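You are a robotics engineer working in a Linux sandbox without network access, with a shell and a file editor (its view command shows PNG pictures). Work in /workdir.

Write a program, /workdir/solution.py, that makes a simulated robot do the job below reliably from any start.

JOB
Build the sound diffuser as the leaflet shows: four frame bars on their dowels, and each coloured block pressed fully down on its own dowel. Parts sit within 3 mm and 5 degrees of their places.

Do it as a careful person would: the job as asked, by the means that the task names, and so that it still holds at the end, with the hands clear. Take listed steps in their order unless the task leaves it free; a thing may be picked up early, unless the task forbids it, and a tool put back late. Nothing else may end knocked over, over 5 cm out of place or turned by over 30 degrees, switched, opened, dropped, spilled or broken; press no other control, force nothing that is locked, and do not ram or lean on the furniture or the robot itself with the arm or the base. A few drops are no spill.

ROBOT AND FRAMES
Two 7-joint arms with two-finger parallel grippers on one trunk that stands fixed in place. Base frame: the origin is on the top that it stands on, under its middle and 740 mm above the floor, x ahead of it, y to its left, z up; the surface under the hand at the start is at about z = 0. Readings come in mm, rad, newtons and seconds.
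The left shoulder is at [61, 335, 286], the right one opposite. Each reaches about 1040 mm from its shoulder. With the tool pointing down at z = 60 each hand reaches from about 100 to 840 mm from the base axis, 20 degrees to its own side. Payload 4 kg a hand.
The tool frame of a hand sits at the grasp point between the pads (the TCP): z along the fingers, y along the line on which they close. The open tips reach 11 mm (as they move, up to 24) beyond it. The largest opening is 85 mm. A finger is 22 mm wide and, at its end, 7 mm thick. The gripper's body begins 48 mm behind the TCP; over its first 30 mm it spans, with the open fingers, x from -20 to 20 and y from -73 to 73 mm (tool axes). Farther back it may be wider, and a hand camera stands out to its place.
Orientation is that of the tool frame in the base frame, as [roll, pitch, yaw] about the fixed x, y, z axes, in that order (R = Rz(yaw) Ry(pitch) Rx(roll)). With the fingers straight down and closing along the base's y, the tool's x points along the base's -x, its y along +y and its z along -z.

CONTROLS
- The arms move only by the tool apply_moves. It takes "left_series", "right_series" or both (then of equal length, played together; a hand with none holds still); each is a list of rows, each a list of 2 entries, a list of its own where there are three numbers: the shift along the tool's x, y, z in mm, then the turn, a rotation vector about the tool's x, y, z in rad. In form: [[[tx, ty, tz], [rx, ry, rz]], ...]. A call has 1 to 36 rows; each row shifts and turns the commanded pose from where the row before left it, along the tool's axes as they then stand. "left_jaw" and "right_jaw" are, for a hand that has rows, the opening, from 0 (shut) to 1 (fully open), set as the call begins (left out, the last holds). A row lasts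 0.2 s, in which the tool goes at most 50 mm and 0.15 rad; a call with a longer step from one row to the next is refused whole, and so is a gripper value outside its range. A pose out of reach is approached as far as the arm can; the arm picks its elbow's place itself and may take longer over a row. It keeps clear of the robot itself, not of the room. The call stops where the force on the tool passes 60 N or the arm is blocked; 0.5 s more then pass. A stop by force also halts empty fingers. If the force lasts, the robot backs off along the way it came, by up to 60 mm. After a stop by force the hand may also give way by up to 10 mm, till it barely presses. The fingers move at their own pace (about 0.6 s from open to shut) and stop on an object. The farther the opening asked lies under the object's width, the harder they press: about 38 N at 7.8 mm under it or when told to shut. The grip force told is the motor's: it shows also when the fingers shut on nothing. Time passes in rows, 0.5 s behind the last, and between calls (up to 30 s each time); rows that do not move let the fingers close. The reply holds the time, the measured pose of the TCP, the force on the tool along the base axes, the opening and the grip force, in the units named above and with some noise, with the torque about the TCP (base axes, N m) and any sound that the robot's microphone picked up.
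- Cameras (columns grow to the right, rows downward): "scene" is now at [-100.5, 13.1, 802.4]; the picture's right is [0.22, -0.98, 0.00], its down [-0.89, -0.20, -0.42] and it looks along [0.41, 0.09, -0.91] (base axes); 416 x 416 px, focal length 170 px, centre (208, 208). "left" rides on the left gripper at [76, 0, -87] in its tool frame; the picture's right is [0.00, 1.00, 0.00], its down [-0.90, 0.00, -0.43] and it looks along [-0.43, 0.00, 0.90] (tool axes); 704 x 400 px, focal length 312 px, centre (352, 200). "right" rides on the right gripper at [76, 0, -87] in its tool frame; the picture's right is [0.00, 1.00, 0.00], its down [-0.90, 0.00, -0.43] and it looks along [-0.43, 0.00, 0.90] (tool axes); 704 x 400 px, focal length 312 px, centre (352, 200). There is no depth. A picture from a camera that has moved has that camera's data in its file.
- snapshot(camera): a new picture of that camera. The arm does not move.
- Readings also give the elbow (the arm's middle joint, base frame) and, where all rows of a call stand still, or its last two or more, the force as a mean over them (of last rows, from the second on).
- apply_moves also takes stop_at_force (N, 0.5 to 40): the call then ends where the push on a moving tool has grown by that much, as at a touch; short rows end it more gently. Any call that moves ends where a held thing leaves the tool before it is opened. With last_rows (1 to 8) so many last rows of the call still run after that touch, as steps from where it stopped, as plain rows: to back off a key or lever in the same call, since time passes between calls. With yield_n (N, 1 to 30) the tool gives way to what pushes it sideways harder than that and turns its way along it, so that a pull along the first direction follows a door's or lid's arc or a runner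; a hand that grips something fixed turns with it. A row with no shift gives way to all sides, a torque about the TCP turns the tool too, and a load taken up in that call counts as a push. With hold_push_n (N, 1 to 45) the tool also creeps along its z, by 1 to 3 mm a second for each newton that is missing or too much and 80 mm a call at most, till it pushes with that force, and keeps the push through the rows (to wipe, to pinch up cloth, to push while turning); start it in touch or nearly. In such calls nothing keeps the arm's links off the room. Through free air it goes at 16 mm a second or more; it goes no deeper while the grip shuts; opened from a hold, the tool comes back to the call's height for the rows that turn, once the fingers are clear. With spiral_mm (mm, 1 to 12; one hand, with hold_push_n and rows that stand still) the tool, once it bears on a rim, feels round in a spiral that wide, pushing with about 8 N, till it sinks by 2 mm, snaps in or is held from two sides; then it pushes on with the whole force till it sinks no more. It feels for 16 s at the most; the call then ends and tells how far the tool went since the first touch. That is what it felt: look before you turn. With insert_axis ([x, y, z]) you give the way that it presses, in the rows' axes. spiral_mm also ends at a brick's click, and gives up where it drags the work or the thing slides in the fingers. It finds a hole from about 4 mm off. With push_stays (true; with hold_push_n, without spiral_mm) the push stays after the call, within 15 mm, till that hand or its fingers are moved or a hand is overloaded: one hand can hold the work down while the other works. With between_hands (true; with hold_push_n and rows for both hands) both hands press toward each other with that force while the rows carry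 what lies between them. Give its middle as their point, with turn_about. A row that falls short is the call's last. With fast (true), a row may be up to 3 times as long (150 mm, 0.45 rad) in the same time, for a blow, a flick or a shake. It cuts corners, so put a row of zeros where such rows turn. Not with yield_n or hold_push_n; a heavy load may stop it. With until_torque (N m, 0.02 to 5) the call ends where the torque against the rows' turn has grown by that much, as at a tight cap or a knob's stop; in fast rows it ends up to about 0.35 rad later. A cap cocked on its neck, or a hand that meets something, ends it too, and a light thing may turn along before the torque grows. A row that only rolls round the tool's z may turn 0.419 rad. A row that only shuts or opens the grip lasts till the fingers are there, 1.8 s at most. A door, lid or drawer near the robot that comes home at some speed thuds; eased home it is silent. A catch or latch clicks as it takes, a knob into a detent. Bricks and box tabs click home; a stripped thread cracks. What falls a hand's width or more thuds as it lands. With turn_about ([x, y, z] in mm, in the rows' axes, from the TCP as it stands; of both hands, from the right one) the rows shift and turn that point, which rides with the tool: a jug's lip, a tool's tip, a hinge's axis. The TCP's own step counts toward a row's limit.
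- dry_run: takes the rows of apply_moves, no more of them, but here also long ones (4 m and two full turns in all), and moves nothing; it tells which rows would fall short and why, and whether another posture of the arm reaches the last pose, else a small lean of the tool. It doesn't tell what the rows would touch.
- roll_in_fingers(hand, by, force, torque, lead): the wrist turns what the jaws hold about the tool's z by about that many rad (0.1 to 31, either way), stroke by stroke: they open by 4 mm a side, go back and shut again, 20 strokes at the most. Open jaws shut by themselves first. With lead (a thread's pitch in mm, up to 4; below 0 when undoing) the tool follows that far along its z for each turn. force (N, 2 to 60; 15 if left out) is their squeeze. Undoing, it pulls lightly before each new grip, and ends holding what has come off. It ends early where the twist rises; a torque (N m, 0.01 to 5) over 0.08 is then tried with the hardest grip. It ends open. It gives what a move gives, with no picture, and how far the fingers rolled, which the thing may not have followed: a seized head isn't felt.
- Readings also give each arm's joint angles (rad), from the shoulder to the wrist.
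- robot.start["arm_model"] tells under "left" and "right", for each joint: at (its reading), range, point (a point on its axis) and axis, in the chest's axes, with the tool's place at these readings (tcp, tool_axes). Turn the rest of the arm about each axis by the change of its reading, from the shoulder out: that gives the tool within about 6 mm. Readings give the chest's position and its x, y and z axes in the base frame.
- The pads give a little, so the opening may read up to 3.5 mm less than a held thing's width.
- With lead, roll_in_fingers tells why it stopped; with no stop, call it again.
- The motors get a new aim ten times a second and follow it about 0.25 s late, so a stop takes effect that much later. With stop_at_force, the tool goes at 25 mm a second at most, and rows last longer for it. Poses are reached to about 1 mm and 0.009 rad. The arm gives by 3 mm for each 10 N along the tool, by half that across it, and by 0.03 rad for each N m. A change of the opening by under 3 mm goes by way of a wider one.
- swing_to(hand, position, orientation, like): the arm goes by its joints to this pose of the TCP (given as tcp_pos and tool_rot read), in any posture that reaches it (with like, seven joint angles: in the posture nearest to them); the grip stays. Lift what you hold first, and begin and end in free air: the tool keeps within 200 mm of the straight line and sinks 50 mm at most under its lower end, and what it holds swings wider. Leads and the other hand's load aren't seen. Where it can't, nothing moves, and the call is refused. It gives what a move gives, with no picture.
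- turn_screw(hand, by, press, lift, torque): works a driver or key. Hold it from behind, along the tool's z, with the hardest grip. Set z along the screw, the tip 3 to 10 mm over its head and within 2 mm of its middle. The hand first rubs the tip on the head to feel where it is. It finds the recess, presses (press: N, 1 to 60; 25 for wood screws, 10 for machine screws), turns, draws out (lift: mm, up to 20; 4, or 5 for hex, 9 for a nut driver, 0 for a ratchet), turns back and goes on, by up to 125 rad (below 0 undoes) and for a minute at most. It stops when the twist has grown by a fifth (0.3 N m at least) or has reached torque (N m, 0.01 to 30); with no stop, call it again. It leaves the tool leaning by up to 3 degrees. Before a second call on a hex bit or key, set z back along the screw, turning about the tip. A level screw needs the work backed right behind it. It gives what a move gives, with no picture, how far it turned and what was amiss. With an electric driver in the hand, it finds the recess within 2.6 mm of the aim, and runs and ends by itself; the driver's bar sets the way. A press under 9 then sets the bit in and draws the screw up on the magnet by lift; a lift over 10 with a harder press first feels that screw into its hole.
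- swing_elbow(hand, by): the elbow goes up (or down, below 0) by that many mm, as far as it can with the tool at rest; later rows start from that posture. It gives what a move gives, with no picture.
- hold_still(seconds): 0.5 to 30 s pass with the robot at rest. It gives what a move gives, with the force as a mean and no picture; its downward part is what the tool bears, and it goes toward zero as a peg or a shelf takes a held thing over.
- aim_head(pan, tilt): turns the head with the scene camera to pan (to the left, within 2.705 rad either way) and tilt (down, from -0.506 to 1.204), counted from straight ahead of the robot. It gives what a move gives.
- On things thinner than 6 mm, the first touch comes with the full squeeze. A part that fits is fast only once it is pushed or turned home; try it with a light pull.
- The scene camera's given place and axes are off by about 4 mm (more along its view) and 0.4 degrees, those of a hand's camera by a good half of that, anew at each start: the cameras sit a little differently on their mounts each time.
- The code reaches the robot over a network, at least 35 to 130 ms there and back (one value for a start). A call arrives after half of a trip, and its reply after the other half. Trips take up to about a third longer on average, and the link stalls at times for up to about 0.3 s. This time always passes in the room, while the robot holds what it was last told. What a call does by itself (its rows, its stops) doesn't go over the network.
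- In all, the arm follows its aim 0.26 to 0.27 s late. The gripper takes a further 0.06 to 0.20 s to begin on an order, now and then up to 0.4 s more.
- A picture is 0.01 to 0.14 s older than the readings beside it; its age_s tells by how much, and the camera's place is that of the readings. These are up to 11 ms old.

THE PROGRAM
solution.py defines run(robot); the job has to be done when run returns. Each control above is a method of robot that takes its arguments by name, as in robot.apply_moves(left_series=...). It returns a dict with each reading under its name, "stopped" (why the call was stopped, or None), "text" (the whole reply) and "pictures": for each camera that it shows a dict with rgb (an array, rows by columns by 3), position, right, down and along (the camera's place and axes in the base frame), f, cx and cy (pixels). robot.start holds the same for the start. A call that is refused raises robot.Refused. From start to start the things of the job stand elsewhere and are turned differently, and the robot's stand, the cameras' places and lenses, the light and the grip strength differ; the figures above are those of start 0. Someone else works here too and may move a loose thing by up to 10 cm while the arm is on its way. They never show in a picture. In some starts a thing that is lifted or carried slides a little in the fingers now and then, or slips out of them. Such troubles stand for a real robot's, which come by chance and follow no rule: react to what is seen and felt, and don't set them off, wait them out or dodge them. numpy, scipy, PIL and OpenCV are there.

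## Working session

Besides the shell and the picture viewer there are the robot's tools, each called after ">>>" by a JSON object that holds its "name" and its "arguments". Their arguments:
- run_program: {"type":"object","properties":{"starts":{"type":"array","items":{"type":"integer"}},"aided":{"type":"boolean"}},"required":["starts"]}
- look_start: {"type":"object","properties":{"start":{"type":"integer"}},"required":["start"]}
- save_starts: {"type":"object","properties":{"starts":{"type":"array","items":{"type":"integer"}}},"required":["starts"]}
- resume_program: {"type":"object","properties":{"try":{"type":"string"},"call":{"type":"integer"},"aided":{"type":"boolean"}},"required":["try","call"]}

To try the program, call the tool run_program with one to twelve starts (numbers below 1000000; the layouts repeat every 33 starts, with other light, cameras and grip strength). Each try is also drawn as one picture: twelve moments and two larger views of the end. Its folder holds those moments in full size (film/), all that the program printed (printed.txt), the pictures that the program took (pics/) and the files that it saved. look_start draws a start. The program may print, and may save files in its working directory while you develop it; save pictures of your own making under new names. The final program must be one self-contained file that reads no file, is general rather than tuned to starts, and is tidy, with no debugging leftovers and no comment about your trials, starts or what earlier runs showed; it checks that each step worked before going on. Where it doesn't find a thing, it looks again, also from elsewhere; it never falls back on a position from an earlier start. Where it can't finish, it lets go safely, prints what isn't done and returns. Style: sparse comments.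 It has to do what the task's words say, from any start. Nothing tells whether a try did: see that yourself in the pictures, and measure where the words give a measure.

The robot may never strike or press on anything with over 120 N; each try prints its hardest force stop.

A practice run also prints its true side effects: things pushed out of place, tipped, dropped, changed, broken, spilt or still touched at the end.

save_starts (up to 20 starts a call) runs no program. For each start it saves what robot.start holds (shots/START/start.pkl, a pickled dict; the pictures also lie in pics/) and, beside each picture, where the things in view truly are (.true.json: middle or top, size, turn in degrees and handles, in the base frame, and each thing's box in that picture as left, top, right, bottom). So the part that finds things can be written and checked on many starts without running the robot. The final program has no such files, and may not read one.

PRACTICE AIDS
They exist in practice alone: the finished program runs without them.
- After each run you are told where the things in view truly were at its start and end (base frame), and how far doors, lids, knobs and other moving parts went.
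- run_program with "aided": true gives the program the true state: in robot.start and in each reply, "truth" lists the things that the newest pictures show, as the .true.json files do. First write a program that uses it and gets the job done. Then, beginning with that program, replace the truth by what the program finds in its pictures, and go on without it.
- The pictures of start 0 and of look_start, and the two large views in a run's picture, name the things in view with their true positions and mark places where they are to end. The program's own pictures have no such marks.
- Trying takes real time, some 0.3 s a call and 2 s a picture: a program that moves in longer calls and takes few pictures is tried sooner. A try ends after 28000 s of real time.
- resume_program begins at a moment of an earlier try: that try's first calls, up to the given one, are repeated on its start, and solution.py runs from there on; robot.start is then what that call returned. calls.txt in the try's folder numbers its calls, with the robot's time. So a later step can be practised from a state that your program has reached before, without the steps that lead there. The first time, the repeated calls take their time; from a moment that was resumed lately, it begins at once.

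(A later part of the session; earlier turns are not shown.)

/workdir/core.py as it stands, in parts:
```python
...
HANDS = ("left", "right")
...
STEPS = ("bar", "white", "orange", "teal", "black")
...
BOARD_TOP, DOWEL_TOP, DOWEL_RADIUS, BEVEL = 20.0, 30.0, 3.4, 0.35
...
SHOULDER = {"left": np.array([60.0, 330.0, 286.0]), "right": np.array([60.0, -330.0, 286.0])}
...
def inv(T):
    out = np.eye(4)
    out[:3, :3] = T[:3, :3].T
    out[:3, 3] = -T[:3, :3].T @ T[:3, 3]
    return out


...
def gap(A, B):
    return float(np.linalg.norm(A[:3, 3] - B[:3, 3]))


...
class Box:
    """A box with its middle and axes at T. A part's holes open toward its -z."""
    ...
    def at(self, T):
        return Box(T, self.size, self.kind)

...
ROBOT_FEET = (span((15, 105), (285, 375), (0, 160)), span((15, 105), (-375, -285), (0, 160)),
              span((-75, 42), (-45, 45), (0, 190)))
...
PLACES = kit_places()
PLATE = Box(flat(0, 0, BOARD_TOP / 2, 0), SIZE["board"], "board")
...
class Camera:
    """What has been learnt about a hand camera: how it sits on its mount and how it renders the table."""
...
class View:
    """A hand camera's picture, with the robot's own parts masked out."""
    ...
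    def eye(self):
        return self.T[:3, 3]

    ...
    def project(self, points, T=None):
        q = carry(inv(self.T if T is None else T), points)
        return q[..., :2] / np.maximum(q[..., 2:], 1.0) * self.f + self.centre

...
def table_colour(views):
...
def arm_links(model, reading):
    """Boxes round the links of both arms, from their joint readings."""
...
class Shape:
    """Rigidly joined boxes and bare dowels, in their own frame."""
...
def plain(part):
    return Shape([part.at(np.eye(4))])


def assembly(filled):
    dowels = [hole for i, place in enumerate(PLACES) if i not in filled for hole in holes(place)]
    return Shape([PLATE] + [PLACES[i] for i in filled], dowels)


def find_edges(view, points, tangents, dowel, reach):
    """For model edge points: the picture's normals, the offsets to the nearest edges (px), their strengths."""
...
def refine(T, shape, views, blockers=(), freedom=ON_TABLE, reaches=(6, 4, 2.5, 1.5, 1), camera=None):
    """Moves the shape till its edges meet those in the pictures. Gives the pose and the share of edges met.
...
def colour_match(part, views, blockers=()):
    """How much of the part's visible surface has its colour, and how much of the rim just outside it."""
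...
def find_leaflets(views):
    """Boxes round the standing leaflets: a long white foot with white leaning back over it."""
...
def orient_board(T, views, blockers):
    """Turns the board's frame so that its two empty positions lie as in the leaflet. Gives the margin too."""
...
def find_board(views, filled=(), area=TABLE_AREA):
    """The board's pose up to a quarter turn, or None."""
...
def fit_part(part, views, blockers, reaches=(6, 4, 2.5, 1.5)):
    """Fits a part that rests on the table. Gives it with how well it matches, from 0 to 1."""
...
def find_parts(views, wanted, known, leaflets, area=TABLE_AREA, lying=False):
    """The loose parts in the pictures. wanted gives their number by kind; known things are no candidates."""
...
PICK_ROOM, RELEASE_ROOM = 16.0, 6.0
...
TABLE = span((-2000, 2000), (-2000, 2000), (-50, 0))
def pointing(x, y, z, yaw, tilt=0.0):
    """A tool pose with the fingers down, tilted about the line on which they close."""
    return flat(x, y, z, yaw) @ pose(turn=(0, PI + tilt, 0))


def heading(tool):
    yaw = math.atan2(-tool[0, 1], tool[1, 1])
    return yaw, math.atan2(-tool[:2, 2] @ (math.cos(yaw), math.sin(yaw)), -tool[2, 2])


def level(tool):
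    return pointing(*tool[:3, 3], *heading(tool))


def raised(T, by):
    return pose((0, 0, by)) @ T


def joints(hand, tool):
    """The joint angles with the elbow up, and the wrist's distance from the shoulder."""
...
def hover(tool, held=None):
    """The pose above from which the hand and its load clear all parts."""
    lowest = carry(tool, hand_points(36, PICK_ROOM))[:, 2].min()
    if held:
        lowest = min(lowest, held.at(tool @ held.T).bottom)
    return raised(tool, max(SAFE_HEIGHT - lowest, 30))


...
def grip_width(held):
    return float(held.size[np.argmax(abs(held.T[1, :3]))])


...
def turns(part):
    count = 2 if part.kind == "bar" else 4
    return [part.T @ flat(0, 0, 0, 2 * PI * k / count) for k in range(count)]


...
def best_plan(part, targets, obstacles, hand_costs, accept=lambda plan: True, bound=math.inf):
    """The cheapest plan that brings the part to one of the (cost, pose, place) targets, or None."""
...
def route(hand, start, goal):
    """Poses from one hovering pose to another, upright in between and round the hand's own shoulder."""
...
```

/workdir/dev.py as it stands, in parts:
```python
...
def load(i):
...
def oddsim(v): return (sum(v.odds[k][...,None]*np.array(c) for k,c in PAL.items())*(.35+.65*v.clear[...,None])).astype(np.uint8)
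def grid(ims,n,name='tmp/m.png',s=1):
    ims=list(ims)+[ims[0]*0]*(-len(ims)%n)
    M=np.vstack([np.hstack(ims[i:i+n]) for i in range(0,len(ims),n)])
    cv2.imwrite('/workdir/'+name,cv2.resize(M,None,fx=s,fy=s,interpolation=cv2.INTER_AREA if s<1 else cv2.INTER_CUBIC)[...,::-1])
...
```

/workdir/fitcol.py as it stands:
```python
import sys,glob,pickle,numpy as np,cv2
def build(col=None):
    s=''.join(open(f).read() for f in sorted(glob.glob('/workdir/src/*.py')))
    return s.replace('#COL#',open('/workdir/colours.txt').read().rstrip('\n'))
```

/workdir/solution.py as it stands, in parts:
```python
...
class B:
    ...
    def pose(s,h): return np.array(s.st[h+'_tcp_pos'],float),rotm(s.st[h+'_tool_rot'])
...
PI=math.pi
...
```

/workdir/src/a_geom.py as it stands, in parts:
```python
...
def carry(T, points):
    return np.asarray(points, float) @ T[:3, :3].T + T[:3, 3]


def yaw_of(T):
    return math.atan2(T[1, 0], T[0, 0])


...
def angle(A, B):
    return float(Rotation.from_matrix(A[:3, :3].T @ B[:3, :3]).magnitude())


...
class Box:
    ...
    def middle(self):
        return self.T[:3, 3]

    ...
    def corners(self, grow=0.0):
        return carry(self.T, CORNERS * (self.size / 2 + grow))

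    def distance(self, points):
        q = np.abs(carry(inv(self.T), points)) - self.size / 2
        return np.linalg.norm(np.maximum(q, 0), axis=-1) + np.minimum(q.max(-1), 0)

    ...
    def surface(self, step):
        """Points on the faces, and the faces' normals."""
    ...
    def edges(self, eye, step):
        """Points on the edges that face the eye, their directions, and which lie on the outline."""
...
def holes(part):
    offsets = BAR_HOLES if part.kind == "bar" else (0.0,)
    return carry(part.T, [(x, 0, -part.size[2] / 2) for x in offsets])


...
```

```bash
cd /workdir; cat > src/f_rig.py <<'E'


PARK = {"left": pointing(230, 620, 400, PI + 0.8), "right": pointing(230, -620, 400, PI - 0.8)}


class Setback(Exception):
    """A step did not go as planned."""


def rows_along(start, path, step, turn=0.14):
    rows = []
    for goal in path:
        change = inv(start) @ goal
        shift, spin = change[:3, 3], Rotation.from_matrix(change[:3, :3]).as_rotvec()
        count = math.ceil(max(np.linalg.norm(shift) / step, np.linalg.norm(spin) / turn) - 1e-4)
        for i in range(count):
            rows.append([(shift / count @ pose(turn=spin * i / count)[:3, :3]).tolist(), (spin / count).tolist()])
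        start = goal if count else start
    return rows


class Rig:
    """The robot, working with one hand at a time while the other is parked."""

    def __init__(self, robot):
        self.robot, self.reading = robot, robot.start
        self.cameras = {hand: Camera(hand) for hand in HANDS}
        self.shift = {hand: np.zeros(3) for hand in HANDS}
        self.hand = self.aim = None
        self.heard = ""

    def read(self, name):
        return self.reading[f"{self.hand}_{name}"]

    def measured(self):
        T = pose(self.read("tcp_pos"))
        T[:3, :3] = Rotation.from_euler("xyz", self.read("tool_rot")).as_matrix()
        return T

    @property
    def tool(self):
        """Where the tool is, in the same terms as its camera's pictures."""
        return pose(self.shift[self.hand]) @ self.measured()

    def begin(self):
        for self.hand in HANDS:
            self.aim = self.measured()
            x, _, z = self.aim[:3, 3]
            self.move(pose((min(450 - x, 0), 0, 400 - z)) @ self.aim, opening=85)
        for self.hand in reversed(HANDS):
            self.swing_home()

    def swing_home(self):
        park = PARK[self.hand]
        self.reading = self.robot.swing_to(
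            hand=self.hand, position=park[:3, 3].tolist(), like=[float(q) for q in joints(self.hand, park)[0]],
            orientation=Rotation.from_matrix(park[:3, :3]).as_euler("xyz").tolist())
        self.aim = park

    def use(self, hand):
        if hand != self.hand:
            self.park()
            self.hand, self.aim = hand, PARK[hand]

    def park(self):
        if gap(self.aim, PARK[self.hand]) > 1:
            self.move(*route(self.hand, self.aim, PARK[self.hand]))
            self.swing_home()

    def move(self, *path, opening=None, step=40, rest=0, **options):
        """Moves straight from pose to pose. Tells whether the arm got there unhindered."""
        rows = rows_along(self.aim, path, step) + [[[0, 0, 0], [0, 0, 0]]] * rest
        if opening is not None:
            options[self.hand + "_jaw"] = min(1.0, opening / 85)
        for first in range(0, len(rows), 36):
            self.reading = self.robot.apply_moves(**{self.hand + "_series": rows[first:first + 36]}, **options)
            self.heard += str(self.reading.get("heard", ""))
            trace(self, path, options)  #D
            if self.reading["stopped"] or "commanded pose is now" in self.reading["text"] or any(
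                    "out of reach" in key for key in self.reading):
                self.aim = self.measured()
                return False
        self.aim = path[-1] if path else self.aim
        return True

    def steer(self, goal, **options):
        """A short move that allows for how far the tool is off its commanded pose."""
        return self.move(goal @ inv(self.tool) @ self.aim, **options)

    def travel(self, goal, **options):
        if not self.move(*route(self.hand, self.aim, goal), **options):
            raise Setback("the arm was held up on its way")

    def set_jaws(self, opening):
        self.move(opening=opening, rest=4)

    def can_follow(self, path):
        reply = self.robot.dry_run(**{self.hand + "_series": rows_along(self.aim, path, 400, 1.0)})
        if any("fall short" in key for key in reply): note("DRY", reply["text"][:400])  #D
        return not any("fall short" in key for key in reply)

    def look(self):
        picture = self.robot.snapshot(camera=self.hand)["pictures"][self.hand]
        links = arm_links(self.robot.start["arm_model"], self.reading)
        view = View(picture, self.cameras[self.hand], self.read("width"), links)
        self.shift[self.hand] = view.tool[:3, 3] - self.read("tcp_pos")
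        keep(self, view)  #D
        return view

    def look_at(self, point, z, turn):
        """A picture from over the point, with the hand turned by so much from its middle posture."""
        out = np.array([min(point[0], 450), point[1]]) - SHOULDER[self.hand][:2]
        spot = SHOULDER[self.hand][:2] + out * np.clip(np.linalg.norm(out), 290, 630) / np.linalg.norm(out)
        goal = pointing(*spot, z, math.atan2(out[1], out[0]) + PI - turn * np.sign(SHOULDER[self.hand][1]))
        self.travel(goal, opening=85)
        return self.look()
E
cat > src/g_job.py <<'E'


SURVEY = ((300, 370, 0, 0), (480, 350, 0, 0), (400, 90, PI, 0), (250, 90, PI, 0.3))
BARE_BOARD = Shape([PLATE], [hole for bar in PLACES[:4] for hole in holes(bar)])


class Job:
    def __init__(self, robot):
        self.rig = Rig(robot)
        self.board, self.filled, self.loose, self.leaflets, self.overview = None, [], [], [], []
        self.held = None

    def built(self):
        return [box.at(self.board @ box.T) for box in assembly(self.filled).boxes]

    def others(self, *parts):
        return [p for p in self.loose if not any(p is part for part in parts)]

    def obstacles(self, *parts):
        dowels = [Box(self.board @ pose((x, y, 25)), (7, 7, 10)) for x, y, _ in assembly(self.filled).dowels]
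        return ([(box, 1) for box in (TABLE, *self.built(), *dowels)] + [(p, 3) for p in self.others(*parts)]
                + [(box, 8) for box in (*self.leaflets, *ROBOT_FEET)])

    def missing(self):
        return {kind: sum(PLACES[i].kind == kind for i in range(len(PLACES)) if i not in self.filled)
                - sum(p.kind == kind for p in self.loose) for kind in STEPS}

    # Looking

    def scan(self, hand):
        self.rig.use(hand)
        side, views = np.sign(SHOULDER[hand][1]), []
        for x, y, turn, tilt in SURVEY:
            goal = pointing(x, 50 + side * y, 420, PI - side * turn, tilt)
            self.rig.travel(goal, opening=85)
            views.append(self.rig.look())
        if self.rig.cameras[hand].table is None:
            self.rig.cameras[hand].table = table_colour(views)
        return views

    def calibrate(self):
        """Learns from the bare board how the camera sits on its mount, and which way round the board lies."""
        camera = self.rig.cameras[self.rig.hand]
        views = [self.rig.look_at(self.board[:2, 3], z, turn) for z, turn in ((210, 2.2), (170, 0.7), (210, -0.9))]
        T = refine(self.board, BARE_BOARD, views, reaches=(8, 6, 4, 2.9, 2, 1.5), camera=camera)[0]
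        T, margin = orient_board(T, views, ())
        self.board, support, _ = refine(T, assembly([]), views, reaches=(2, 1.5, 1, 1), camera=camera)
        note("calibrated", self.board[:2, 3], math.degrees(yaw_of(self.board)), margin, support, camera.error[:3, 3])  #D
        return views

    def survey(self):
        for hand in HANDS:
            self.overview += self.scan(hand)
            self.board = find_board(self.overview)
            self.overview += self.calibrate()
        self.leaflets = find_leaflets(self.overview)
        self.loose = find_parts(self.overview, self.missing(), self.built(), self.leaflets)
        note("found", [(p.kind, p.middle[:2].round(), round(p.match, 2)) for p in self.loose])  #D

    def track_board(self, view):
        blockers = self.loose + ([self.held.at(view.tool @ self.held.T)] if self.held else [])
        T, support, count = refine(self.board, assembly(self.filled), [view], blockers, reaches=(4, 2.9, 2, 1.2, 1))
        note("  board", (inv(self.board) @ T)[:2, 3], math.degrees(yaw_of(inv(self.board) @ T)), support, count)  #D
        if support < 0.55 or count < 40:
            raise Setback("the board is not where it was")
        self.board = T

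    def track_held(self, view):
        """Measures how the part sits in the fingers, where it may have slid or turned."""
        closing = abs(self.held.T[1, :3]) > 0.7
        freedom = (*np.where(closing, 1, 10), *np.where(closing, 0.2, 0.012))
        fits = []
        for slide, tilt in itertools.product((0, 7, 14), (0, 0.15, -0.15, 0.35, -0.35)):
            guess = view.tool @ pose((0, 0, slide)) @ pose((0, 0, 12), (0, tilt, 0)) @ pose((0, 0, -12)) @ self.held.T
            T, support, _ = refine(guess, plain(self.held), [view], self.built(), freedom, (4, 2.5, 1.5, 1, 0.7))
            inside, outside = colour_match(self.held.at(T), [view], self.built())
            fits.append((support * inside, T))
            if fits[0][0] > 0.7:
                break
        match, T = max(fits, key=lambda fit: fit[0])
        change = inv(view.tool) @ T @ inv(self.held.T)  #D
        note("  held", (inv(view.tool) @ T)[:3, 3] - self.held.middle, Rotation.from_matrix(change[:3, :3]).as_rotvec(degrees=True), match, len(fits))  #D
        if match > 0.35:
            self.held = self.held.at(inv(view.tool) @ T)

    def track_part(self, part, view):
        fitted, match = fit_part(part, [view], self.others(part) + self.built(), (6, 4, 2.5, 1.5, 1))
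        note("  part", fitted.middle - part.middle, math.degrees(angle(fitted.T, part.T)), match)  #D
        if match < 0.35:
            raise Setback(f"the {part.kind} part is not where it was")
        part.T = fitted.T

    # Planning

    def choose(self, kind):
        targets = [(0, T, i) for i, place in enumerate(PLACES) if place.kind == kind and i not in self.filled
                   for T in turns(place.at(self.board @ place.T))]
        costs = {hand: 0.4 * (hand != self.rig.hand) for hand in sorted(HANDS, key=lambda h: h != self.rig.hand)}
        best = None
        for part in self.loose:
            if part.kind == kind:
                best = best_plan(part, targets, self.obstacles(part), costs,
                                 bound=best.cost - 0.1 if best else math.inf) or best
        return best

    # Handling

    def pick(self, plan):
        rig, part, width = self.rig, plan.part, grip_width(plan.held)
        rig.use(plan.hand)
        rig.travel(hover(plan.pick), opening=width + PICK_ROOM)
        self.track_part(part, rig.look())
        grasp = level(part.T @ inv(plan.held.T))
        rig.steer(raised(grasp, 42))
        self.track_part(part, rig.look())
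        grasp = level(part.T @ inv(plan.held.T))
        if not rig.steer(raised(grasp, 34)) or not rig.steer(grasp, stop_at_force=5):
            raise Setback("the fingers met something on the way down")
        rig.set_jaws(0)
        if abs(rig.read("width") - width + 1) > 3:
            raise Setback(f"the fingers did not close on the {part.kind} part")
        self.held = part.at(inv(rig.tool) @ part.T)
        self.held.T[1, 3] = 0
        self.loose = self.others(part)
        rig.move(raised(rig.aim, 12), step=6)
        rig.move(hover(grasp, self.held))

    def goal(self, plan):
        """The tool pose that puts the held part on its place."""
        place = PLACES[plan.place]
        T = min(turns(place.at(self.board @ place.T)), key=lambda T: angle(T, plan.target))
        tool = T @ inv(self.held.T)
        upright = level(tool)
        foot = holes(self.held).mean(0)
        return pose(carry(tool, foot) - carry(upright, foot)) @ upright

    def insert(self, plan):
        rig, place = self.rig, PLACES[plan.place]
        rig.travel(hover(plan.drop, self.held))
        beside = [PLACES[i] for i in self.filled if place.distance(PLACES[i].surface(9)[0]).min() < 4]
        entry = max([DOWEL_TOP] + [box.top for box in beside]) - BOARD_TOP
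        aside = np.eye(4)
        if place.kind == "bar" and beside:
            away = sum(place.T[:3, 0] * -1 if abs(carry(inv(place.T), box.middle)[0] - 93) < 5 else place.T[:3, 1] for box in beside)
            aside = pose(1.2 * self.board[:3, :3] @ away)
        view = rig.look()
        self.track_held(view)
        self.track_board(view)
        rig.steer(aside @ raised(self.goal(plan), entry + 14))
        view = rig.look()
        self.track_held(view)
        self.track_board(view)
        goal = self.goal(plan)
        rig.steer(aside @ raised(goal, entry + 4))
        note("  off", rig.tool[:3, 3] - (aside @ raised(goal, entry + 4))[:3, 3], math.degrees(angle(rig.tool, goal)))  #D
        rig.heard = ""
        if place.kind == "bar" and beside:
            rig.steer(aside @ raised(goal, 13), stop_at_force=6)
            rig.steer(raised(goal, 12), stop_at_force=6)
        rig.steer(raised(goal, -9), stop_at_force=14, step=5)
        note("  seat", rig.tool[:3, 3] - goal[:3, 3], rig.heard, rig.read("wrist_force"))  #D
        if rig.tool[2, 3] - goal[2, 3] > 2:
            rig.move(rig.measured())
            rig.move(rest=5, hold_push_n=16, spiral_mm=4, insert_axis=(-rig.aim[2, :3]).tolist())
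            note("  spiral", rig.tool[:3, 3] - goal[:3, 3], rig.heard, rig.reading["text"][:600])  #D
        rig.move(rig.measured())
        rig.set_jaws(grip_width(self.held) + RELEASE_ROOM)
        self.held = None
        rig.move(raised(rig.aim, 30), step=10)
        rig.move(hover(goal))
        view = rig.look()
        self.track_board(view) if False else None
        self.filled.append(plan.place)
        self.track_board(view)
        part = place.at(self.board @ place.T)
        T, support, count = refine(part.T, plain(part), [view], self.built()[:-1], (1, 1, 8, 0.02, 0.05, 0.1), (4, 2.5, 1.5, 1))
        d = inv(part.T) @ T
        note("  check", d[:3, 3], Rotation.from_matrix(d[:3, :3]).as_rotvec(degrees=True), support, count)  #D

    def build(self):
        self.rig.begin()
        self.survey()
        for kind in STEPS:
            while plan := self.choose(kind):
                note("PLAN", kind, plan.hand, plan.part.middle.round(), plan.place, round(plan.cost, 1), heading(plan.pick), heading(plan.drop), plan.held.middle)  #D
                self.pick(plan)
                self.insert(plan)
        self.rig.park()


def run(robot):
    job = Job(robot)
    try:
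        job.build()
    except Setback as why:
        print("setback:", why, len(job.filled))
        job.rig.look()
    finally:  #D
        dump(job)  #D
E
cat > dbg.txt <<'E'


import pickle
LOG = None
KEPT = []
np.set_printoptions(precision=2, suppress=True, linewidth=200)


def note(*a):
    global LOG
    LOG = LOG or open("log.txt", "w")
    f = lambda x: round(float(x), 2) if isinstance(x, (float, np.floating)) else tuple(f(y) for y in x) if isinstance(x, tuple) else x
    print(*[f(x) for x in a], file=LOG, flush=True)


def trace(rig, path, options):
    r = rig.reading
    ex = {k: v for k, v in r.items() if k not in rig.robot.start and "joints allow" not in k and "mean force" not in k and k not in ("truth", "stops so far")}
    goal = path[-1] if path else rig.aim
    T = rig.measured()
    note("      mv", r["time"], rig.hand[0], goal[:3, 3].round(1), "e", (T[:3, 3] - goal[:3, 3]).round(1), (1000 * Rotation.from_matrix(T[:3, :3] @ goal[:3, :3].T).as_rotvec()).round(),
         "F", rig.read("wrist_force"), "w", rig.read("width"), "q3", rig.read("joint angles")[2], r["stopped"] or "", ex or "")


def keep(rig, view):
    import sys
    fr = sys._getframe()
    while fr and not isinstance(fr.f_locals.get("self"), Job):
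        fr = fr.f_back
    j = fr.f_locals["self"] if fr else None
    bx = lambda p: p and (p.T.copy(), p.size, p.kind)
    st = j and dict(board=j.board, filled=list(j.filled), loose=[bx(p) for p in j.loose], held=bx(j.held), leaflets=[bx(p) for p in j.leaflets])
    KEPT.append(dict(jpg=cv2.imencode(".png", view.rgb)[1], given=view.given, f=view.f, hand=rig.hand, state=st,
                     reading={k: v for k, v in rig.reading.items() if k not in ("pictures", "truth")}))
    note("    pic", len(KEPT) - 1)


def dump(job):
    pickle.dump(dict(views=KEPT, model=job.rig.robot.start["arm_model"], cams={h: (c.error, c.table) for h, c in job.rig.cameras.items()}), open("views.pkl", "wb"))
E
cat > mk.py <<'E'
import sys,re
from fitcol import build
s=build()
if 'final' in sys.argv: s=''.join(l for l in s.splitlines(True) if not l.rstrip().endswith('#D'))
else: s+=open('/workdir/dbg.txt').read()
open('/workdir/solution.py','w').write(s)
compile(s,'solution.py','exec');print(len(s.splitlines()),'lines')
E
python mk.py; python -c "
from dev import *
for p in PLACES[1:4]: print(carry(inv(PLACES[0].T),p.middle))"
```

```text
1091 lines
[-75.2 -93.4   0. ]
[  18.2 -168.6    0. ]
[ 93.4 -75.2   0. ]
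```

>>> {"name": "run_program", "arguments": {"starts": [4]}}

```text
start 4: the program ran to its end; ended at 211 s after 120 calls; force stops 0; side effects: none; picture: runs/010_start4/film.png
truly, at the start (base frame, mm): diffuser back board middle [324.0, 91.0, 15.0], turned -88.0 degrees; frame bar middle [484.0, 421.0, 9.0], turned 119.0 degrees; frame bar middle [291.0, -186.0, 9.0], turned 179.0 degrees; frame bar middle [335.0, 403.0, 9.0], turned 170.0 degrees; frame bar middle [170.0, -136.0, 9.0], turned 93.0 degrees; white block middle [457.0, 281.0, 18.0], turned -69.0 degrees; white block middle [166.0, 25.0, 18.0], turned -28.0 degrees; white block middle [350.0, 475.0, 18.0], turned 104.0 degrees; orange block middle [481.0, -4.0, 30.0], turned -139.0 degrees; orange block middle [477.0, 177.0, 30.0], turned 29.0 degrees; orange block middle [292.0, -50.0, 30.0], turned 171.0 degrees; orange block middle [371.0, 241.0, 30.0], turned -10.0 degrees; teal block middle [280.0, -114.0, 43.0], turned 165.0 degrees; teal block middle [256.0, 247.0, 43.0], turned -10.0 degrees; teal block middle [239.0, -242.0, 43.0], turned -88.0 degrees; teal block middle [349.0, 307.0, 43.0], turned 142.0 degrees
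truly, at the end (base frame, mm): diffuser back board middle [324.0, 91.0, 15.0], turned -88.0 degrees; frame bar middle [337.0, 8.0, 29.0], turned -178.0 degrees; frame bar middle [240.0, 80.0, 29.0], turned -88.0 degrees; frame bar middle [312.0, 176.0, 29.0], turned -178.0 degrees; frame bar middle [409.0, 104.0, 29.0], turned -88.0 degrees; white block middle [457.0, 281.0, 18.0], turned -69.0 degrees; white block middle [166.0, 25.0, 18.0], turned -28.0 degrees; white block middle [350.0, 475.0, 18.0], turned 104.0 degrees; orange block middle [481.0, -4.0, 30.0], turned -139.0 degrees; orange block middle [477.0, 177.0, 30.0], turned 29.0 degrees; orange block middle [292.0, -50.0, 30.0], turned 171.0 degrees; orange block middle [371.0, 241.0, 30.0], turned -10.0 degrees; teal block middle [280.0, -114.0, 43.0], turned 165.0 degrees; teal block middle [256.0, 247.0, 43.0], turned -10.0 degrees; teal block middle [239.0, -242.0, 43.0], turned -88.0 degrees; teal block middle [349.0, 307.0, 43.0], turned 142.0 degrees
setback: the white part is not where it was 4
```

```bash
cd /workdir; grep -v '      mv' runs/010_start4/log.txt | grep -v '    pic' | cut -c1-250; tail -42 runs/010_start4/log.txt | cut -c1-260
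```

```text
calibrated [322.42  91.65] -88.23 0.97 0.98 [-1.26 -0.   -3.53]
calibrated [323.46  91.75] -87.58 0.96 0.97 [-0.72  2.27  0.58]
found [('orange', array([370., 241.]), 0.79), ('orange', array([475., 178.]), 0.79), ('teal', array([255., 247.]), 0.69), ('orange', array([480.,  -4.]), 0.71), ('white', array([164.,  26.]), 0.69), ('orange', array([290., -49.]), 0.69), ('white', ar
PLAN bar right [ 290. -184.    9.] 2 1.2 (3.12, -0.15) (-1.53, -0.15) [-25.11   0.    27.58]
  part [-0.1  -1.57  0.  ] 0.26 0.9
  part [-0.38 -0.19  0.  ] 0.05 0.85
  held [ 0.33  1.17 -2.07] [ 0.12  0.78 -0.11] 0.91 1
  board [-0.57 -0.38] -0.17 0.8 332
  held [-0.17 -0.07 -0.35] [0.06 0.36 0.04] 0.9 1
  board [1.06 0.82] -0.52 0.79 222
  off [ 0.02 -0.36  0.63] 0.07
  seat [ 0.82 -0.76  1.73]  [0.0, -0.7, 1.0]
  board [-0.74 -0.2 ] 0.58 0.9 428
  check [ 0.55 -0.12  2.06] [ 0.03 -1.   -0.29] 0.97 104
PLAN bar left [ 168. -135.    9.] 0 1.6 (1.62, -0.0) (-1.53, -0.0) [ 0.    0.   22.99]
  part [ 1.07 -0.91  0.  ] 1.03 0.97
  part [-0.18  0.06  0.  ] 0.03 0.96
  held [-0.2  -0.25 -1.54] [0.02 1.24 0.54] 0.98 1
  board [-0.55 -1.13] -0.66 0.97 335
  held [ 0.01 -0.07  1.58] [-0.01 -0.85 -0.12] 0.97 1
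  board [0.63 0.12] 0.14 0.9 236
  off [-0.01  0.28  0.65] 0.37
  seat [-0.81  0.48  9.75]  [0.8, 0.1, 0.9]
  spiral [ 0.29 -0.62 -0.25]  time: 145.6
left_tcp_pos: [408.6, 103.4, 51.4]
left_tool_rot: [-3.14, 0.01, 1.607]
left_wrist_force: [-0.6, -0.3, 2.2]
left_mean force: [-1.68, 0.76, 7.73]
left_moment: [0.1, 0.02, -0.01]
left_width: 17.8
left_grip_force: 33.0
left_joint angles: [0.55, 0.627, -0.023, 1.953, 0.007, 0.557, -2.183]
left_elbow: [275.6, 204.8, 628.0]
right_tcp_pos: [229.7, -619.4, 400.1]
right_tool_rot: [3.14, -0.002, -0.801]
right_wrist_force: [-0.4, -0.3, 0.1]
right_mean force: [-0.12, -0.13, 0.08]
right_moment: [0.0, -0.01, -0.01]
right_width: 24.0
right_grip_force: 0.1
right_joint angles: [-0.834, 0.044, 0.222,
  board [-0.34  0.35] -0.12 0.94 430
  check [-0.07 -0.16  2.73] [0.04 2.02 0.16] 0.96 92
PLAN bar left [484. 422.   9.] 3 1.2 (2.06, -0.0) (-3.11, -0.0) [ 0.    0.   22.99]
  part [-1.59 -0.16  0.  ] 0.12 0.96
  part [0.1  0.31 0.  ] 0.24 0.86
  held [0.99 0.12 1.5 ] [0.01 0.38 0.43] 0.92 1
  board [ 0.64 -0.16] -0.04 0.93 319
  held [-0.1  -0.07 -0.98] [ 0.02 -1.    0.09] 0.96 1
  board [-0.13  0.49] 0.15 0.89 248
  off [ 0.61 -0.41  0.32] 0.49
  seat [ 0.24 -0.18 -0.88]  [-1.4, 0.3, 0.5]
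  board [ 0.16 -0.42] -0.1 0.91 405
  check [-0.67  0.26 -8.39] [-0.05 -0.34 -0.39] 0.99 81
PLAN bar left [333. 403.   9.] 1 1.7 (2.96, -0.15) (-3.11, -0.15) [ 0.6  0.  23.7]
  part [-0.43 -0.49  0.  ] 0.53 0.95
  part [ 0.44 -0.21  0.  ] 0.34 0.97
  held [-0.85 -0.24 -0.92] [ 0.56 -0.71  0.02] 0.91 1
  board [-0.32 -1.1 ] 0.08 0.9 313
  held [ 0.5  -0.03 -0.71] [-0.33  1.57 -0.1 ] 0.96 1
  board [-0.01 -0.18] -0.1 0.71 257
  off [ 0.86 -0.87  0.72] 0.29
  seat [-0.47 -0.31  1.32]  [-0.4, -0.8, 1.2]
  board [-0.23  0.23] 0.05 0.94 405
  check [ 0.71 -0.44  4.23] [ 0.05 -2.11 -0.08] 0.98 87
PLAN white left [164.  26.  18.] 5 0.5 (2.65, -0.15) (1.6, -0.15) [ 1.05 -0.   19.88]
  part [ 0.43 -1.16  0.  ] 0.14 0.13
      mv 179.0 l [335.4   7.6  82. ] e [ 0.1 -0.1  0.3] [  0. -11.   1.] F [-0.6, 0.0, 0.1] w 24.1 q3 -0.24  
      mv 180.2 l [333.9   7.8 164.8] e [-0.4 -0.1  0.7] [-1. -5.  0.] F [-0.4, -0.4, 0.5] w 24.1 q3 -0.29  
    pic 28
  board [ 0.16 -0.42] -0.1 0.91 405
  check [-0.67  0.26 -8.39] [-0.05 -0.34 -0.39] 0.99 81
PLAN bar left [333. 403.   9.] 1 1.7 (2.96, -0.15) (-3.11, -0.15) [ 0.6  0.  23.7]
      mv 185.5 l [336.4 402.9 166.1] e [-2.4  0.5 -0.4] [ 0. -7.  4.] F [0.5, 0.4, 0.4] w 33.9 q3 0.07  
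    pic 29
  part [-0.43 -0.49  0.  ] 0.53 0.95
      mv 186.8 l [339.9 402.2  74.8] e [-1.1 -0.  -0.6] [-1. -7.  0.] F [-0.2, 0.2, 0.4] w 33.9 q3 0.07  
    pic 30
  part [ 0.44 -0.21  0.  ] 0.34 0.97
      mv 187.7 l [338.8 402.6  66.6] e [-0.8  0.7 -0.4] [-3. -9.  1.] F [0.6, 0.0, -0.5] w 33.9 q3 0.07  
      mv 189.7 l [338.5 401.9  32.3] e [-1.   0.1 -0.6] [ -5. -10.   1.] F [-0.9, -0.1, 0.4] w 33.9 q3 0.06  
      mv 191.4 l [338.5 401.9  32.3] e [-0.8 -0.1 -0.3] [  3. -10.   2.] F [0.2, 0.4, -0.5] w 17.9 q3 0.07  
      mv 192.4 l [338.5 401.9  44.3] e [-0.9 -0.1 -0.2] [  3. -10.   2.] F [-0.5, -0.9, -0.9] w 17.9 q3 0.07  
      mv 193.8 l [336.4 402.2 174.7] e [-2.5  0.2  1. ] [-2. -7.  2.] F [0.5, 0.2, -0.2] w 17.9 q3 0.07  
      mv 197.2 l [314.4 175.6 174.7] e [-2.1  1.3 -1.1] [ 1. -9. -1.] F [1.1, -0.7, -1.0] w 17.9 q3 -0.3  
    pic 31
  held [-0.85 -0.24 -0.92] [ 0.56 -0.71  0.02] 0.91 1
  board [-0.32 -1.1 ] 0.08 0.9 313
      mv 198.7 l [315.9 175.4  84.4] e [-1.7  1.3 -0.8] [-3. -7.  3.] F [0.0, 1.0, -0.5] w 17.9 q3 -0.28  
    pic 32
  held [ 0.5  -0.03 -0.71] [-0.33  1.57 -0.1 ] 0.96 1
  board [-0.01 -0.18] -0.1 0.71 257
      mv 199.7 l [315.6 175.9  73.3] e [-0.8  0.4  0. ] [ -1. -11.   3.] F [-0.1, -0.1, -0.1] w 17.9 q3 -0.28  
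  off [ 0.86 -0.87  0.72] 0.29
      mv 200.7 l [314.7 176.7  63.5] e [-0.1  0.5 -0.6] [-1. -7.  3.] F [0.0, -0.1, 0.0] w 17.9 q3 -0.28  
      mv 201.4 l [315.3 175.5  63.2] e [-0.5  0.7 -0.4] [ 1. -6.  4.] F [0.0, 1.1, -0.7] w 17.9 q3 -0.27  
      mv 203.1 l [315.7 175.3  42. ] e [-1.   0.4  9.9] [  3. -10.   6.] F [-0.4, -0.8, 1.2] w 17.9 q3 -0.26 stopped in row 5 (left hand): the force on the tool changed by as much as was asked; the commanded pose now lies on the row's line, as far along as the
  seat [-0.47 -0.31  1.32]  [-0.4, -0.8, 1.2]
      mv 204.9 l [314.7 175.7  51.9] e [0. 0. 0.] [0. 0. 0.] F [0.1, 0.5, 0.1] w 24.2 q3 -0.26  
      mv 206.1 l [314.7 175.7  81.9] e [ 0.2  0.6 -0.1] [ 0. -2.  0.] F [-0.6, -0.1, 0.3] w 24.2 q3 -0.28  
      mv 207.3 l [313.7 175.7 166.2] e [1.2 0.7 0.7] [-5. -3. -8.] F [-0.2, 0.3, -0.3] w 23.9 q3 -0.33  
    pic 33
  board [-0.23  0.23] 0.05 0.94 405
  check [ 0.71 -0.44  4.23] [ 0.05 -2.11 -0.08] 0.98 87
PLAN white left [164.  26.  18.] 5 0.5 (2.65, -0.15) (1.6, -0.15) [ 1.05 -0.   19.88]
      mv 211.1 l [166.1  25.1 166.1] e [-1.7  1.6  0.5] [-5. -2. -9.] F [0.7, 0.4, -0.6] w 52.7 q3 -0.63  
    pic 34
  part [ 0.43 -1.16  0.  ] 0.14 0.13
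    pic 35
```

```bash
cd /workdir; cat >> dev.py <<'E'
class Run:
    def __init__(s,pat):
        s.dir=sorted(glob.glob(f'/workdir/runs/{pat}*'))[-1];s.D=pickle.load(open(s.dir+'/views.pkl','rb'));s.cams={h:Camera(h) for h in HANDS}
        for h,(e,t) in s.D['cams'].items():s.cams[h].error,s.cams[h].table=e,t
        s.n=len(s.D['views'])
    def __getitem__(s,i):
        d=s.D['views'][i];g=d['given']
        p=dict(rgb=cv2.imdecode(d['jpg'],1),f=d['f'],cx=352,cy=200,position=g[:3,3],right=g[:3,0],down=g[:3,1],along=g[:3,2])
        v=View(p,s.cams[d['hand']],d['reading'][d['hand']+'_width'],arm_links(s.D['model'],d['reading']));v.hand=d['hand'];v.reading=d['reading']
        st=d['state'];v.board,v.filled=st['board'],st['filled'];v.loose=[Box(*b) for b in st['loose']];v.leaflets=[Box(*b) for b in st['leaflets']]
        v.held=st['held'] and Box(*st['held']);v.load=[v.held.at(v.tool@v.held.T)] if v.held else []
        v.built=[b.at(v.board@b.T) for b in assembly(v.filled).boxes] if v.board is not None else []
        return v
def draw(v,boxes,im=None,col=(0,255,0)):
    im=v.rgb.copy() if im is None else im
    for b in boxes:
        c=b.corners()
        if carry(inv(v.T),c)[:,2].min()<10:continue
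        p=np.round((v.project(c)-.5)*8).astype(int)
        for i in range(8):
            for j in(1,2,4):
                if not i&j:cv2.line(im,tuple(p[i]),tuple(p[i|j]),col,1,cv2.LINE_AA,3)
    return im
def rv(T):return 1000*Rotation.from_matrix(T[:3,:3]).as_rotvec()
E
grep -m2 'stopped in' runs/010_start4/log.txt | cut -c100-700
python - <<'E'
from dev import *
R=Run('010')
v=R[34];grid([v.rgb,oddsim(v),R[32].rgb,R[33].rgb],2)
B=R[14].board
for i in range(R.n):
    v=R[i]
    if i in(4,5,6,11,12,13) or (i>13 and (i-14)%5>1):
        f=v.filled
        T,s,n=refine(B,assembly(f),[v],v.loose+v.load,(20,20,10,.03,.03,.5),reaches=(4,2.9,2,1.2,1,1))
        # implied tool pose error in world
        E=B@inv(T)@v.tool;ts=Rotation.from_euler('xyz',v.reading[v.hand+'_tool_rot']).as_matrix()
        print(i,v.hand[0],v.tool[:3,3].round(),np.round(heading(v.tool),2),'tool err',E[:3,3]-v.tool[:3,3],rv(B@inv(T)).round(),'board z %.1f'%T[2,3],round(s,2),n,'| vs reading',v.tool[:3,3]-v.reading[v.hand+'_tcp_pos'],(1000*Rotation.from_matrix(v.tool[:3,:3]@ts.T).as_rotvec()).round())
E
```

```text
-0.58 stopped in row 5 (right hand): the force on the tool changed by as much as was asked; the commanded pose now lies on the row's line, as far along as the tool got {'stopped in row 5 (right hand)': "the force on the tool changed by as much as was asked; the commanded pose now lies on the row's line, as far along as the tool got"}
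0.03 stopped in row 4 (left hand): the force on the tool changed by as much as was asked; the commanded pose now lies on the row's line, as far along as the tool got {'stopped in row 4 (left hand)': "the force on the tool changed by as much as was asked; the commanded pose now lies on the row's line, as far along as the tool got"}
4 l [320.  92. 210.] [0.21 0.  ] tool err [ 1.42 -0.01 -0.11] [ 1.  2. 11.] board z 0.1 0.99 364 | vs reading [-1.24 -0.05  0.18] [ 1. -0.  1.]
5 l [319.  93. 170.] [ 1.7 -0. ] tool err [ 0.88 -0.18 -0.1 ] [ 2. -2. 11.] board z 0.1 0.96 383 | vs reading [-1.43 -0.01 -0.04] [ 1.  0. -1.]
6 l [320.  94. 210.] [-2.98 -0.  ] tool err [ 1.09 -2.24  0.24] [11.  1. 11.] board z -0.2 0.99 364 | vs reading [-1.33  0.13  0.18] [ 1.  1. -0.]
11 r [323.  91. 209.] [0.07 0.  ] tool err [-0.45 -1.78 -0.37] [ 8. -2.  1.] board z 0.4 0.98 368 | vs reading [ 0.3 -0.2  0.3] [1. 2. 0.]
12 r [323.  92. 170.] [-1.43  0.  ] tool err [-0.6  -0.36  0.43] [ 3. -5.  1.] board z -0.4 0.98 382 | vs reading [-0.38  0.14 -0.38] [ 3.  2. -1.]
13 r [323.  91. 209.] [-3.03  0.  ] tool err [ 0.69 -0.24 -0.62] [2. 4. 1.] board z 0.6 0.98 368 | vs reading [-0.28  0.15  0.03] [ 2.  1. -0.]
16 r [238. 109. 175.] [-1.53 -0.15] tool err [0.34 0.35 1.99] [-2.  4.  1.] board z -1.7 0.89 338 | vs reading [-0.19 -0.11 -0.5 ] [ 1.  1. -1.]
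17 r [236. 108.  73.] [-1.54 -0.16] tool err [-1.38 -4.64  2.64] [ 82. -13.   1.] board z -2.6 0.71 236 | vs reading [-0.05 -0.29  0.02] [ 2.  1. -1.]
18 r [238. 109. 167.] [-1.55 -0.17] tool err [0.3  0.27 1.36] [-2.  5.  1.] board z -1.0 0.81 396 | vs reading [-0.19  0.06  0.05] [ 2.  2. -1.]
21 l [404. 103. 175.] [-1.54  0.  ] tool err [ 0.19 -0.23  1.85] [ 5. -7. 12.] board z -1.2 0.96 337 | vs reading [-1.32 -0.2  -0.24] [ 2.  1. -1.]
22 l [408. 105.  74.] [-1.54 -0.02] tool err [1.33 0.92 2.09] [ 3. -7. 11.] board z -1.5 0.95 237 | vs reading [-1.39 -0.1  -0.09] [ 2.  2. -1.]
23 l [405. 104. 165.] [-1.53 -0.01] tool err [ 0.2  -0.11  1.59] [ 6. -4. 12.] board z -1.2 0.83 414 | vs reading [-1.   -0.03 -0.31] [2. 1. 1.]
26 l [333.   8. 174.] [-3.12 -0.  ] tool err [ 1.33 -0.59 -1.51] [ 7.  1. 13.] board z 0.9 0.95 319 | vs reading [-1.57 -0.53 -0.03] [1. 0. 1.]
27 l [335.   7.  86.] [-3.1  -0.01] tool err [ 1.08  0.01 -1.69] [ 8.  2. 12.] board z 1.0 0.91 247 | vs reading [-1.31 -0.02  0.18] [ 3.  1. -1.]
28 l [332.   7. 166.] [-3.1   0.01] tool err [ 1.18 -0.45 -1.75] [ 8.  1. 13.] board z 1.1 0.88 421 | vs reading [-1.42 -0.25  0.05] [ 2.  2. -1.]
31 l [311. 177. 174.] [-3.11 -0.14] tool err [ 0.02 -2.24  0.69] [11. -3. 11.] board z 0.2 0.99 311 | vs reading [-1.3   0.17  0.35] [1. 2. 0.]
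32 l [313. 176.  84.] [-3.1  -0.14] tool err [ 0.69 -1.04  1.06] [12. -2. 12.] board z -0.1 0.9 255 | vs reading [-1.48 -0.32  0.33] [2. 0. 0.]
33 l [314. 176. 167.] [-3.12 -0.16] tool err [ 0.21 -2.16  1.35] [11. -4. 10.] board z -0.5 0.9 415 | vs reading [-1.28 -0.06 -0.17] [2. 2. 1.]Traceback (most recent call last):
  File "<stdin>", line 6, in <module>
  File "/workdir/dev.py", line 56, in __getitem__
    st=d['state'];v.board,v.filled=st['board'],st['filled'];v.loose=[Box(*b) for b in st['loose']];v.leaflets=[Box(*b) for b in st['leaflets']]
                                   ~~^^^^^^^^^
TypeError: 'NoneType' object is not subscriptable
```

View /workdir/tmp/m.png

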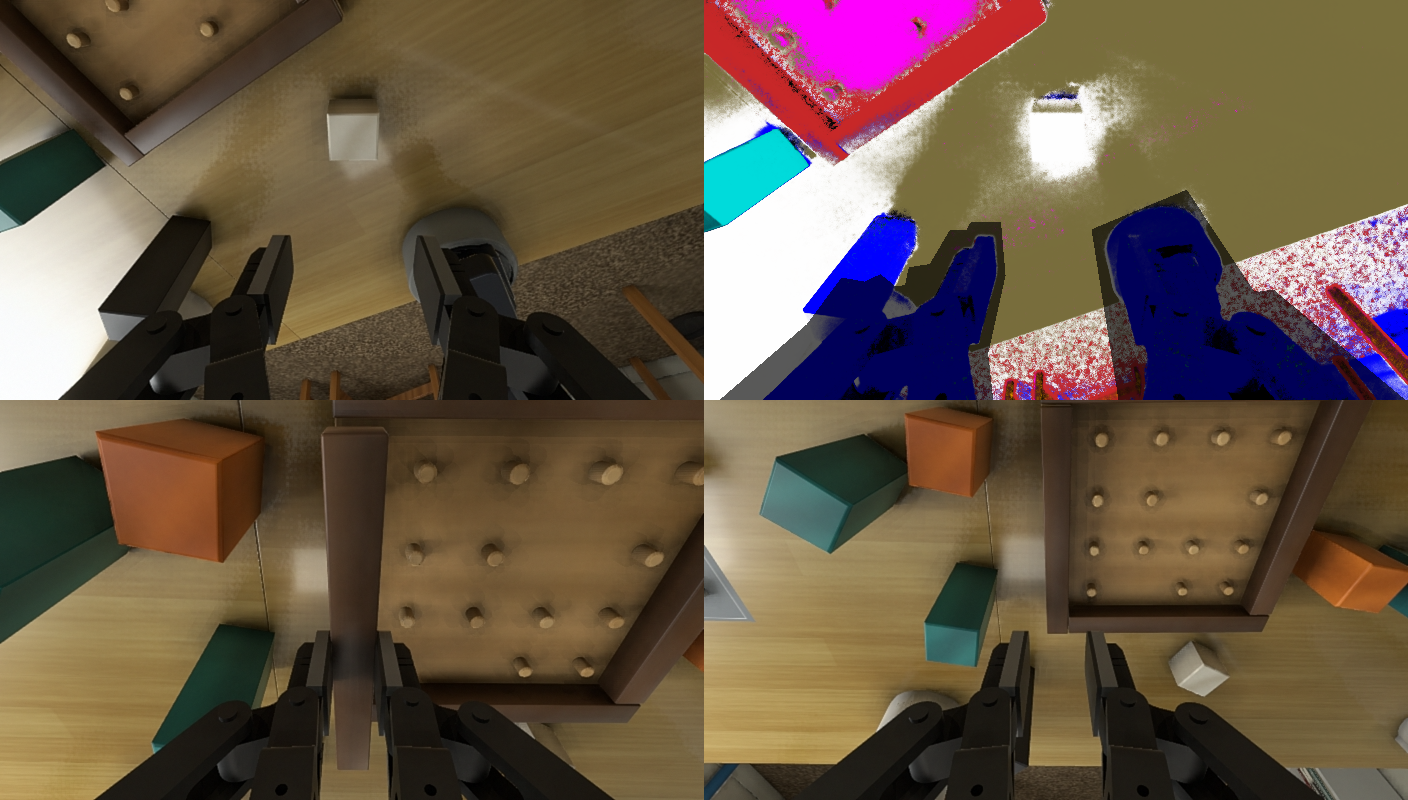

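```bash
cd /workdir; sed -i "s/st=d\['state'\];/st=d['state'] or s.D['views'][i-1]['state'];/" dev.py; cat >> dev.py <<'E'
def showfit(v,T,sh,bl,im=None,reach=1.5):
    im=cv2.resize(v.rgb,None,fx=2,fy=2,interpolation=cv2.INTER_CUBIC) if im is None else im
    p,t,d=sh.edges(T,v,bl);w=carry(T,p);n,o,st,r=find_edges(v,w,t@T[:3,:3].T,d,reach);px=v.project(w)
    for a,b,s_ in zip(px,px+n*o[:,None],st):
        f=lambda a:tuple(np.round((2*a-.5)*8).astype(int))
        cv2.line(im,f(a),f(b),(255,0,0),1,cv2.LINE_AA,3);cv2.circle(im,f(a),8,(0,255,0) if s_>.2 else(0,0,255),-1,cv2.LINE_AA,3)
    return im
E
python - <<'E'
from dev import *
R=Run('010')
ims=[]
for i in (17,32):
    v=R[i];T,s,n=refine(v.board,assembly(v.filled),[v],v.loose+v.load,(20,20,2,.005,.005,.5),reaches=(4,2.9,2,1.2,1,1));print(T[:3,3],rv(T@inv(v.board)),s)
    im=showfit(v,T,assembly(v.filled),v.loose+v.load);ims.append(showfit(v,v.load[0].T,plain(v.held),v.built,im))
grid(ims,1)
E
```

```text
[324.8   90.66  -1.26] [-0.59 -0.44  4.04] 0.8564632482695997
[321.74  92.04   0.43] [-7.77  0.68  0.62] 0.9038014174676409
```

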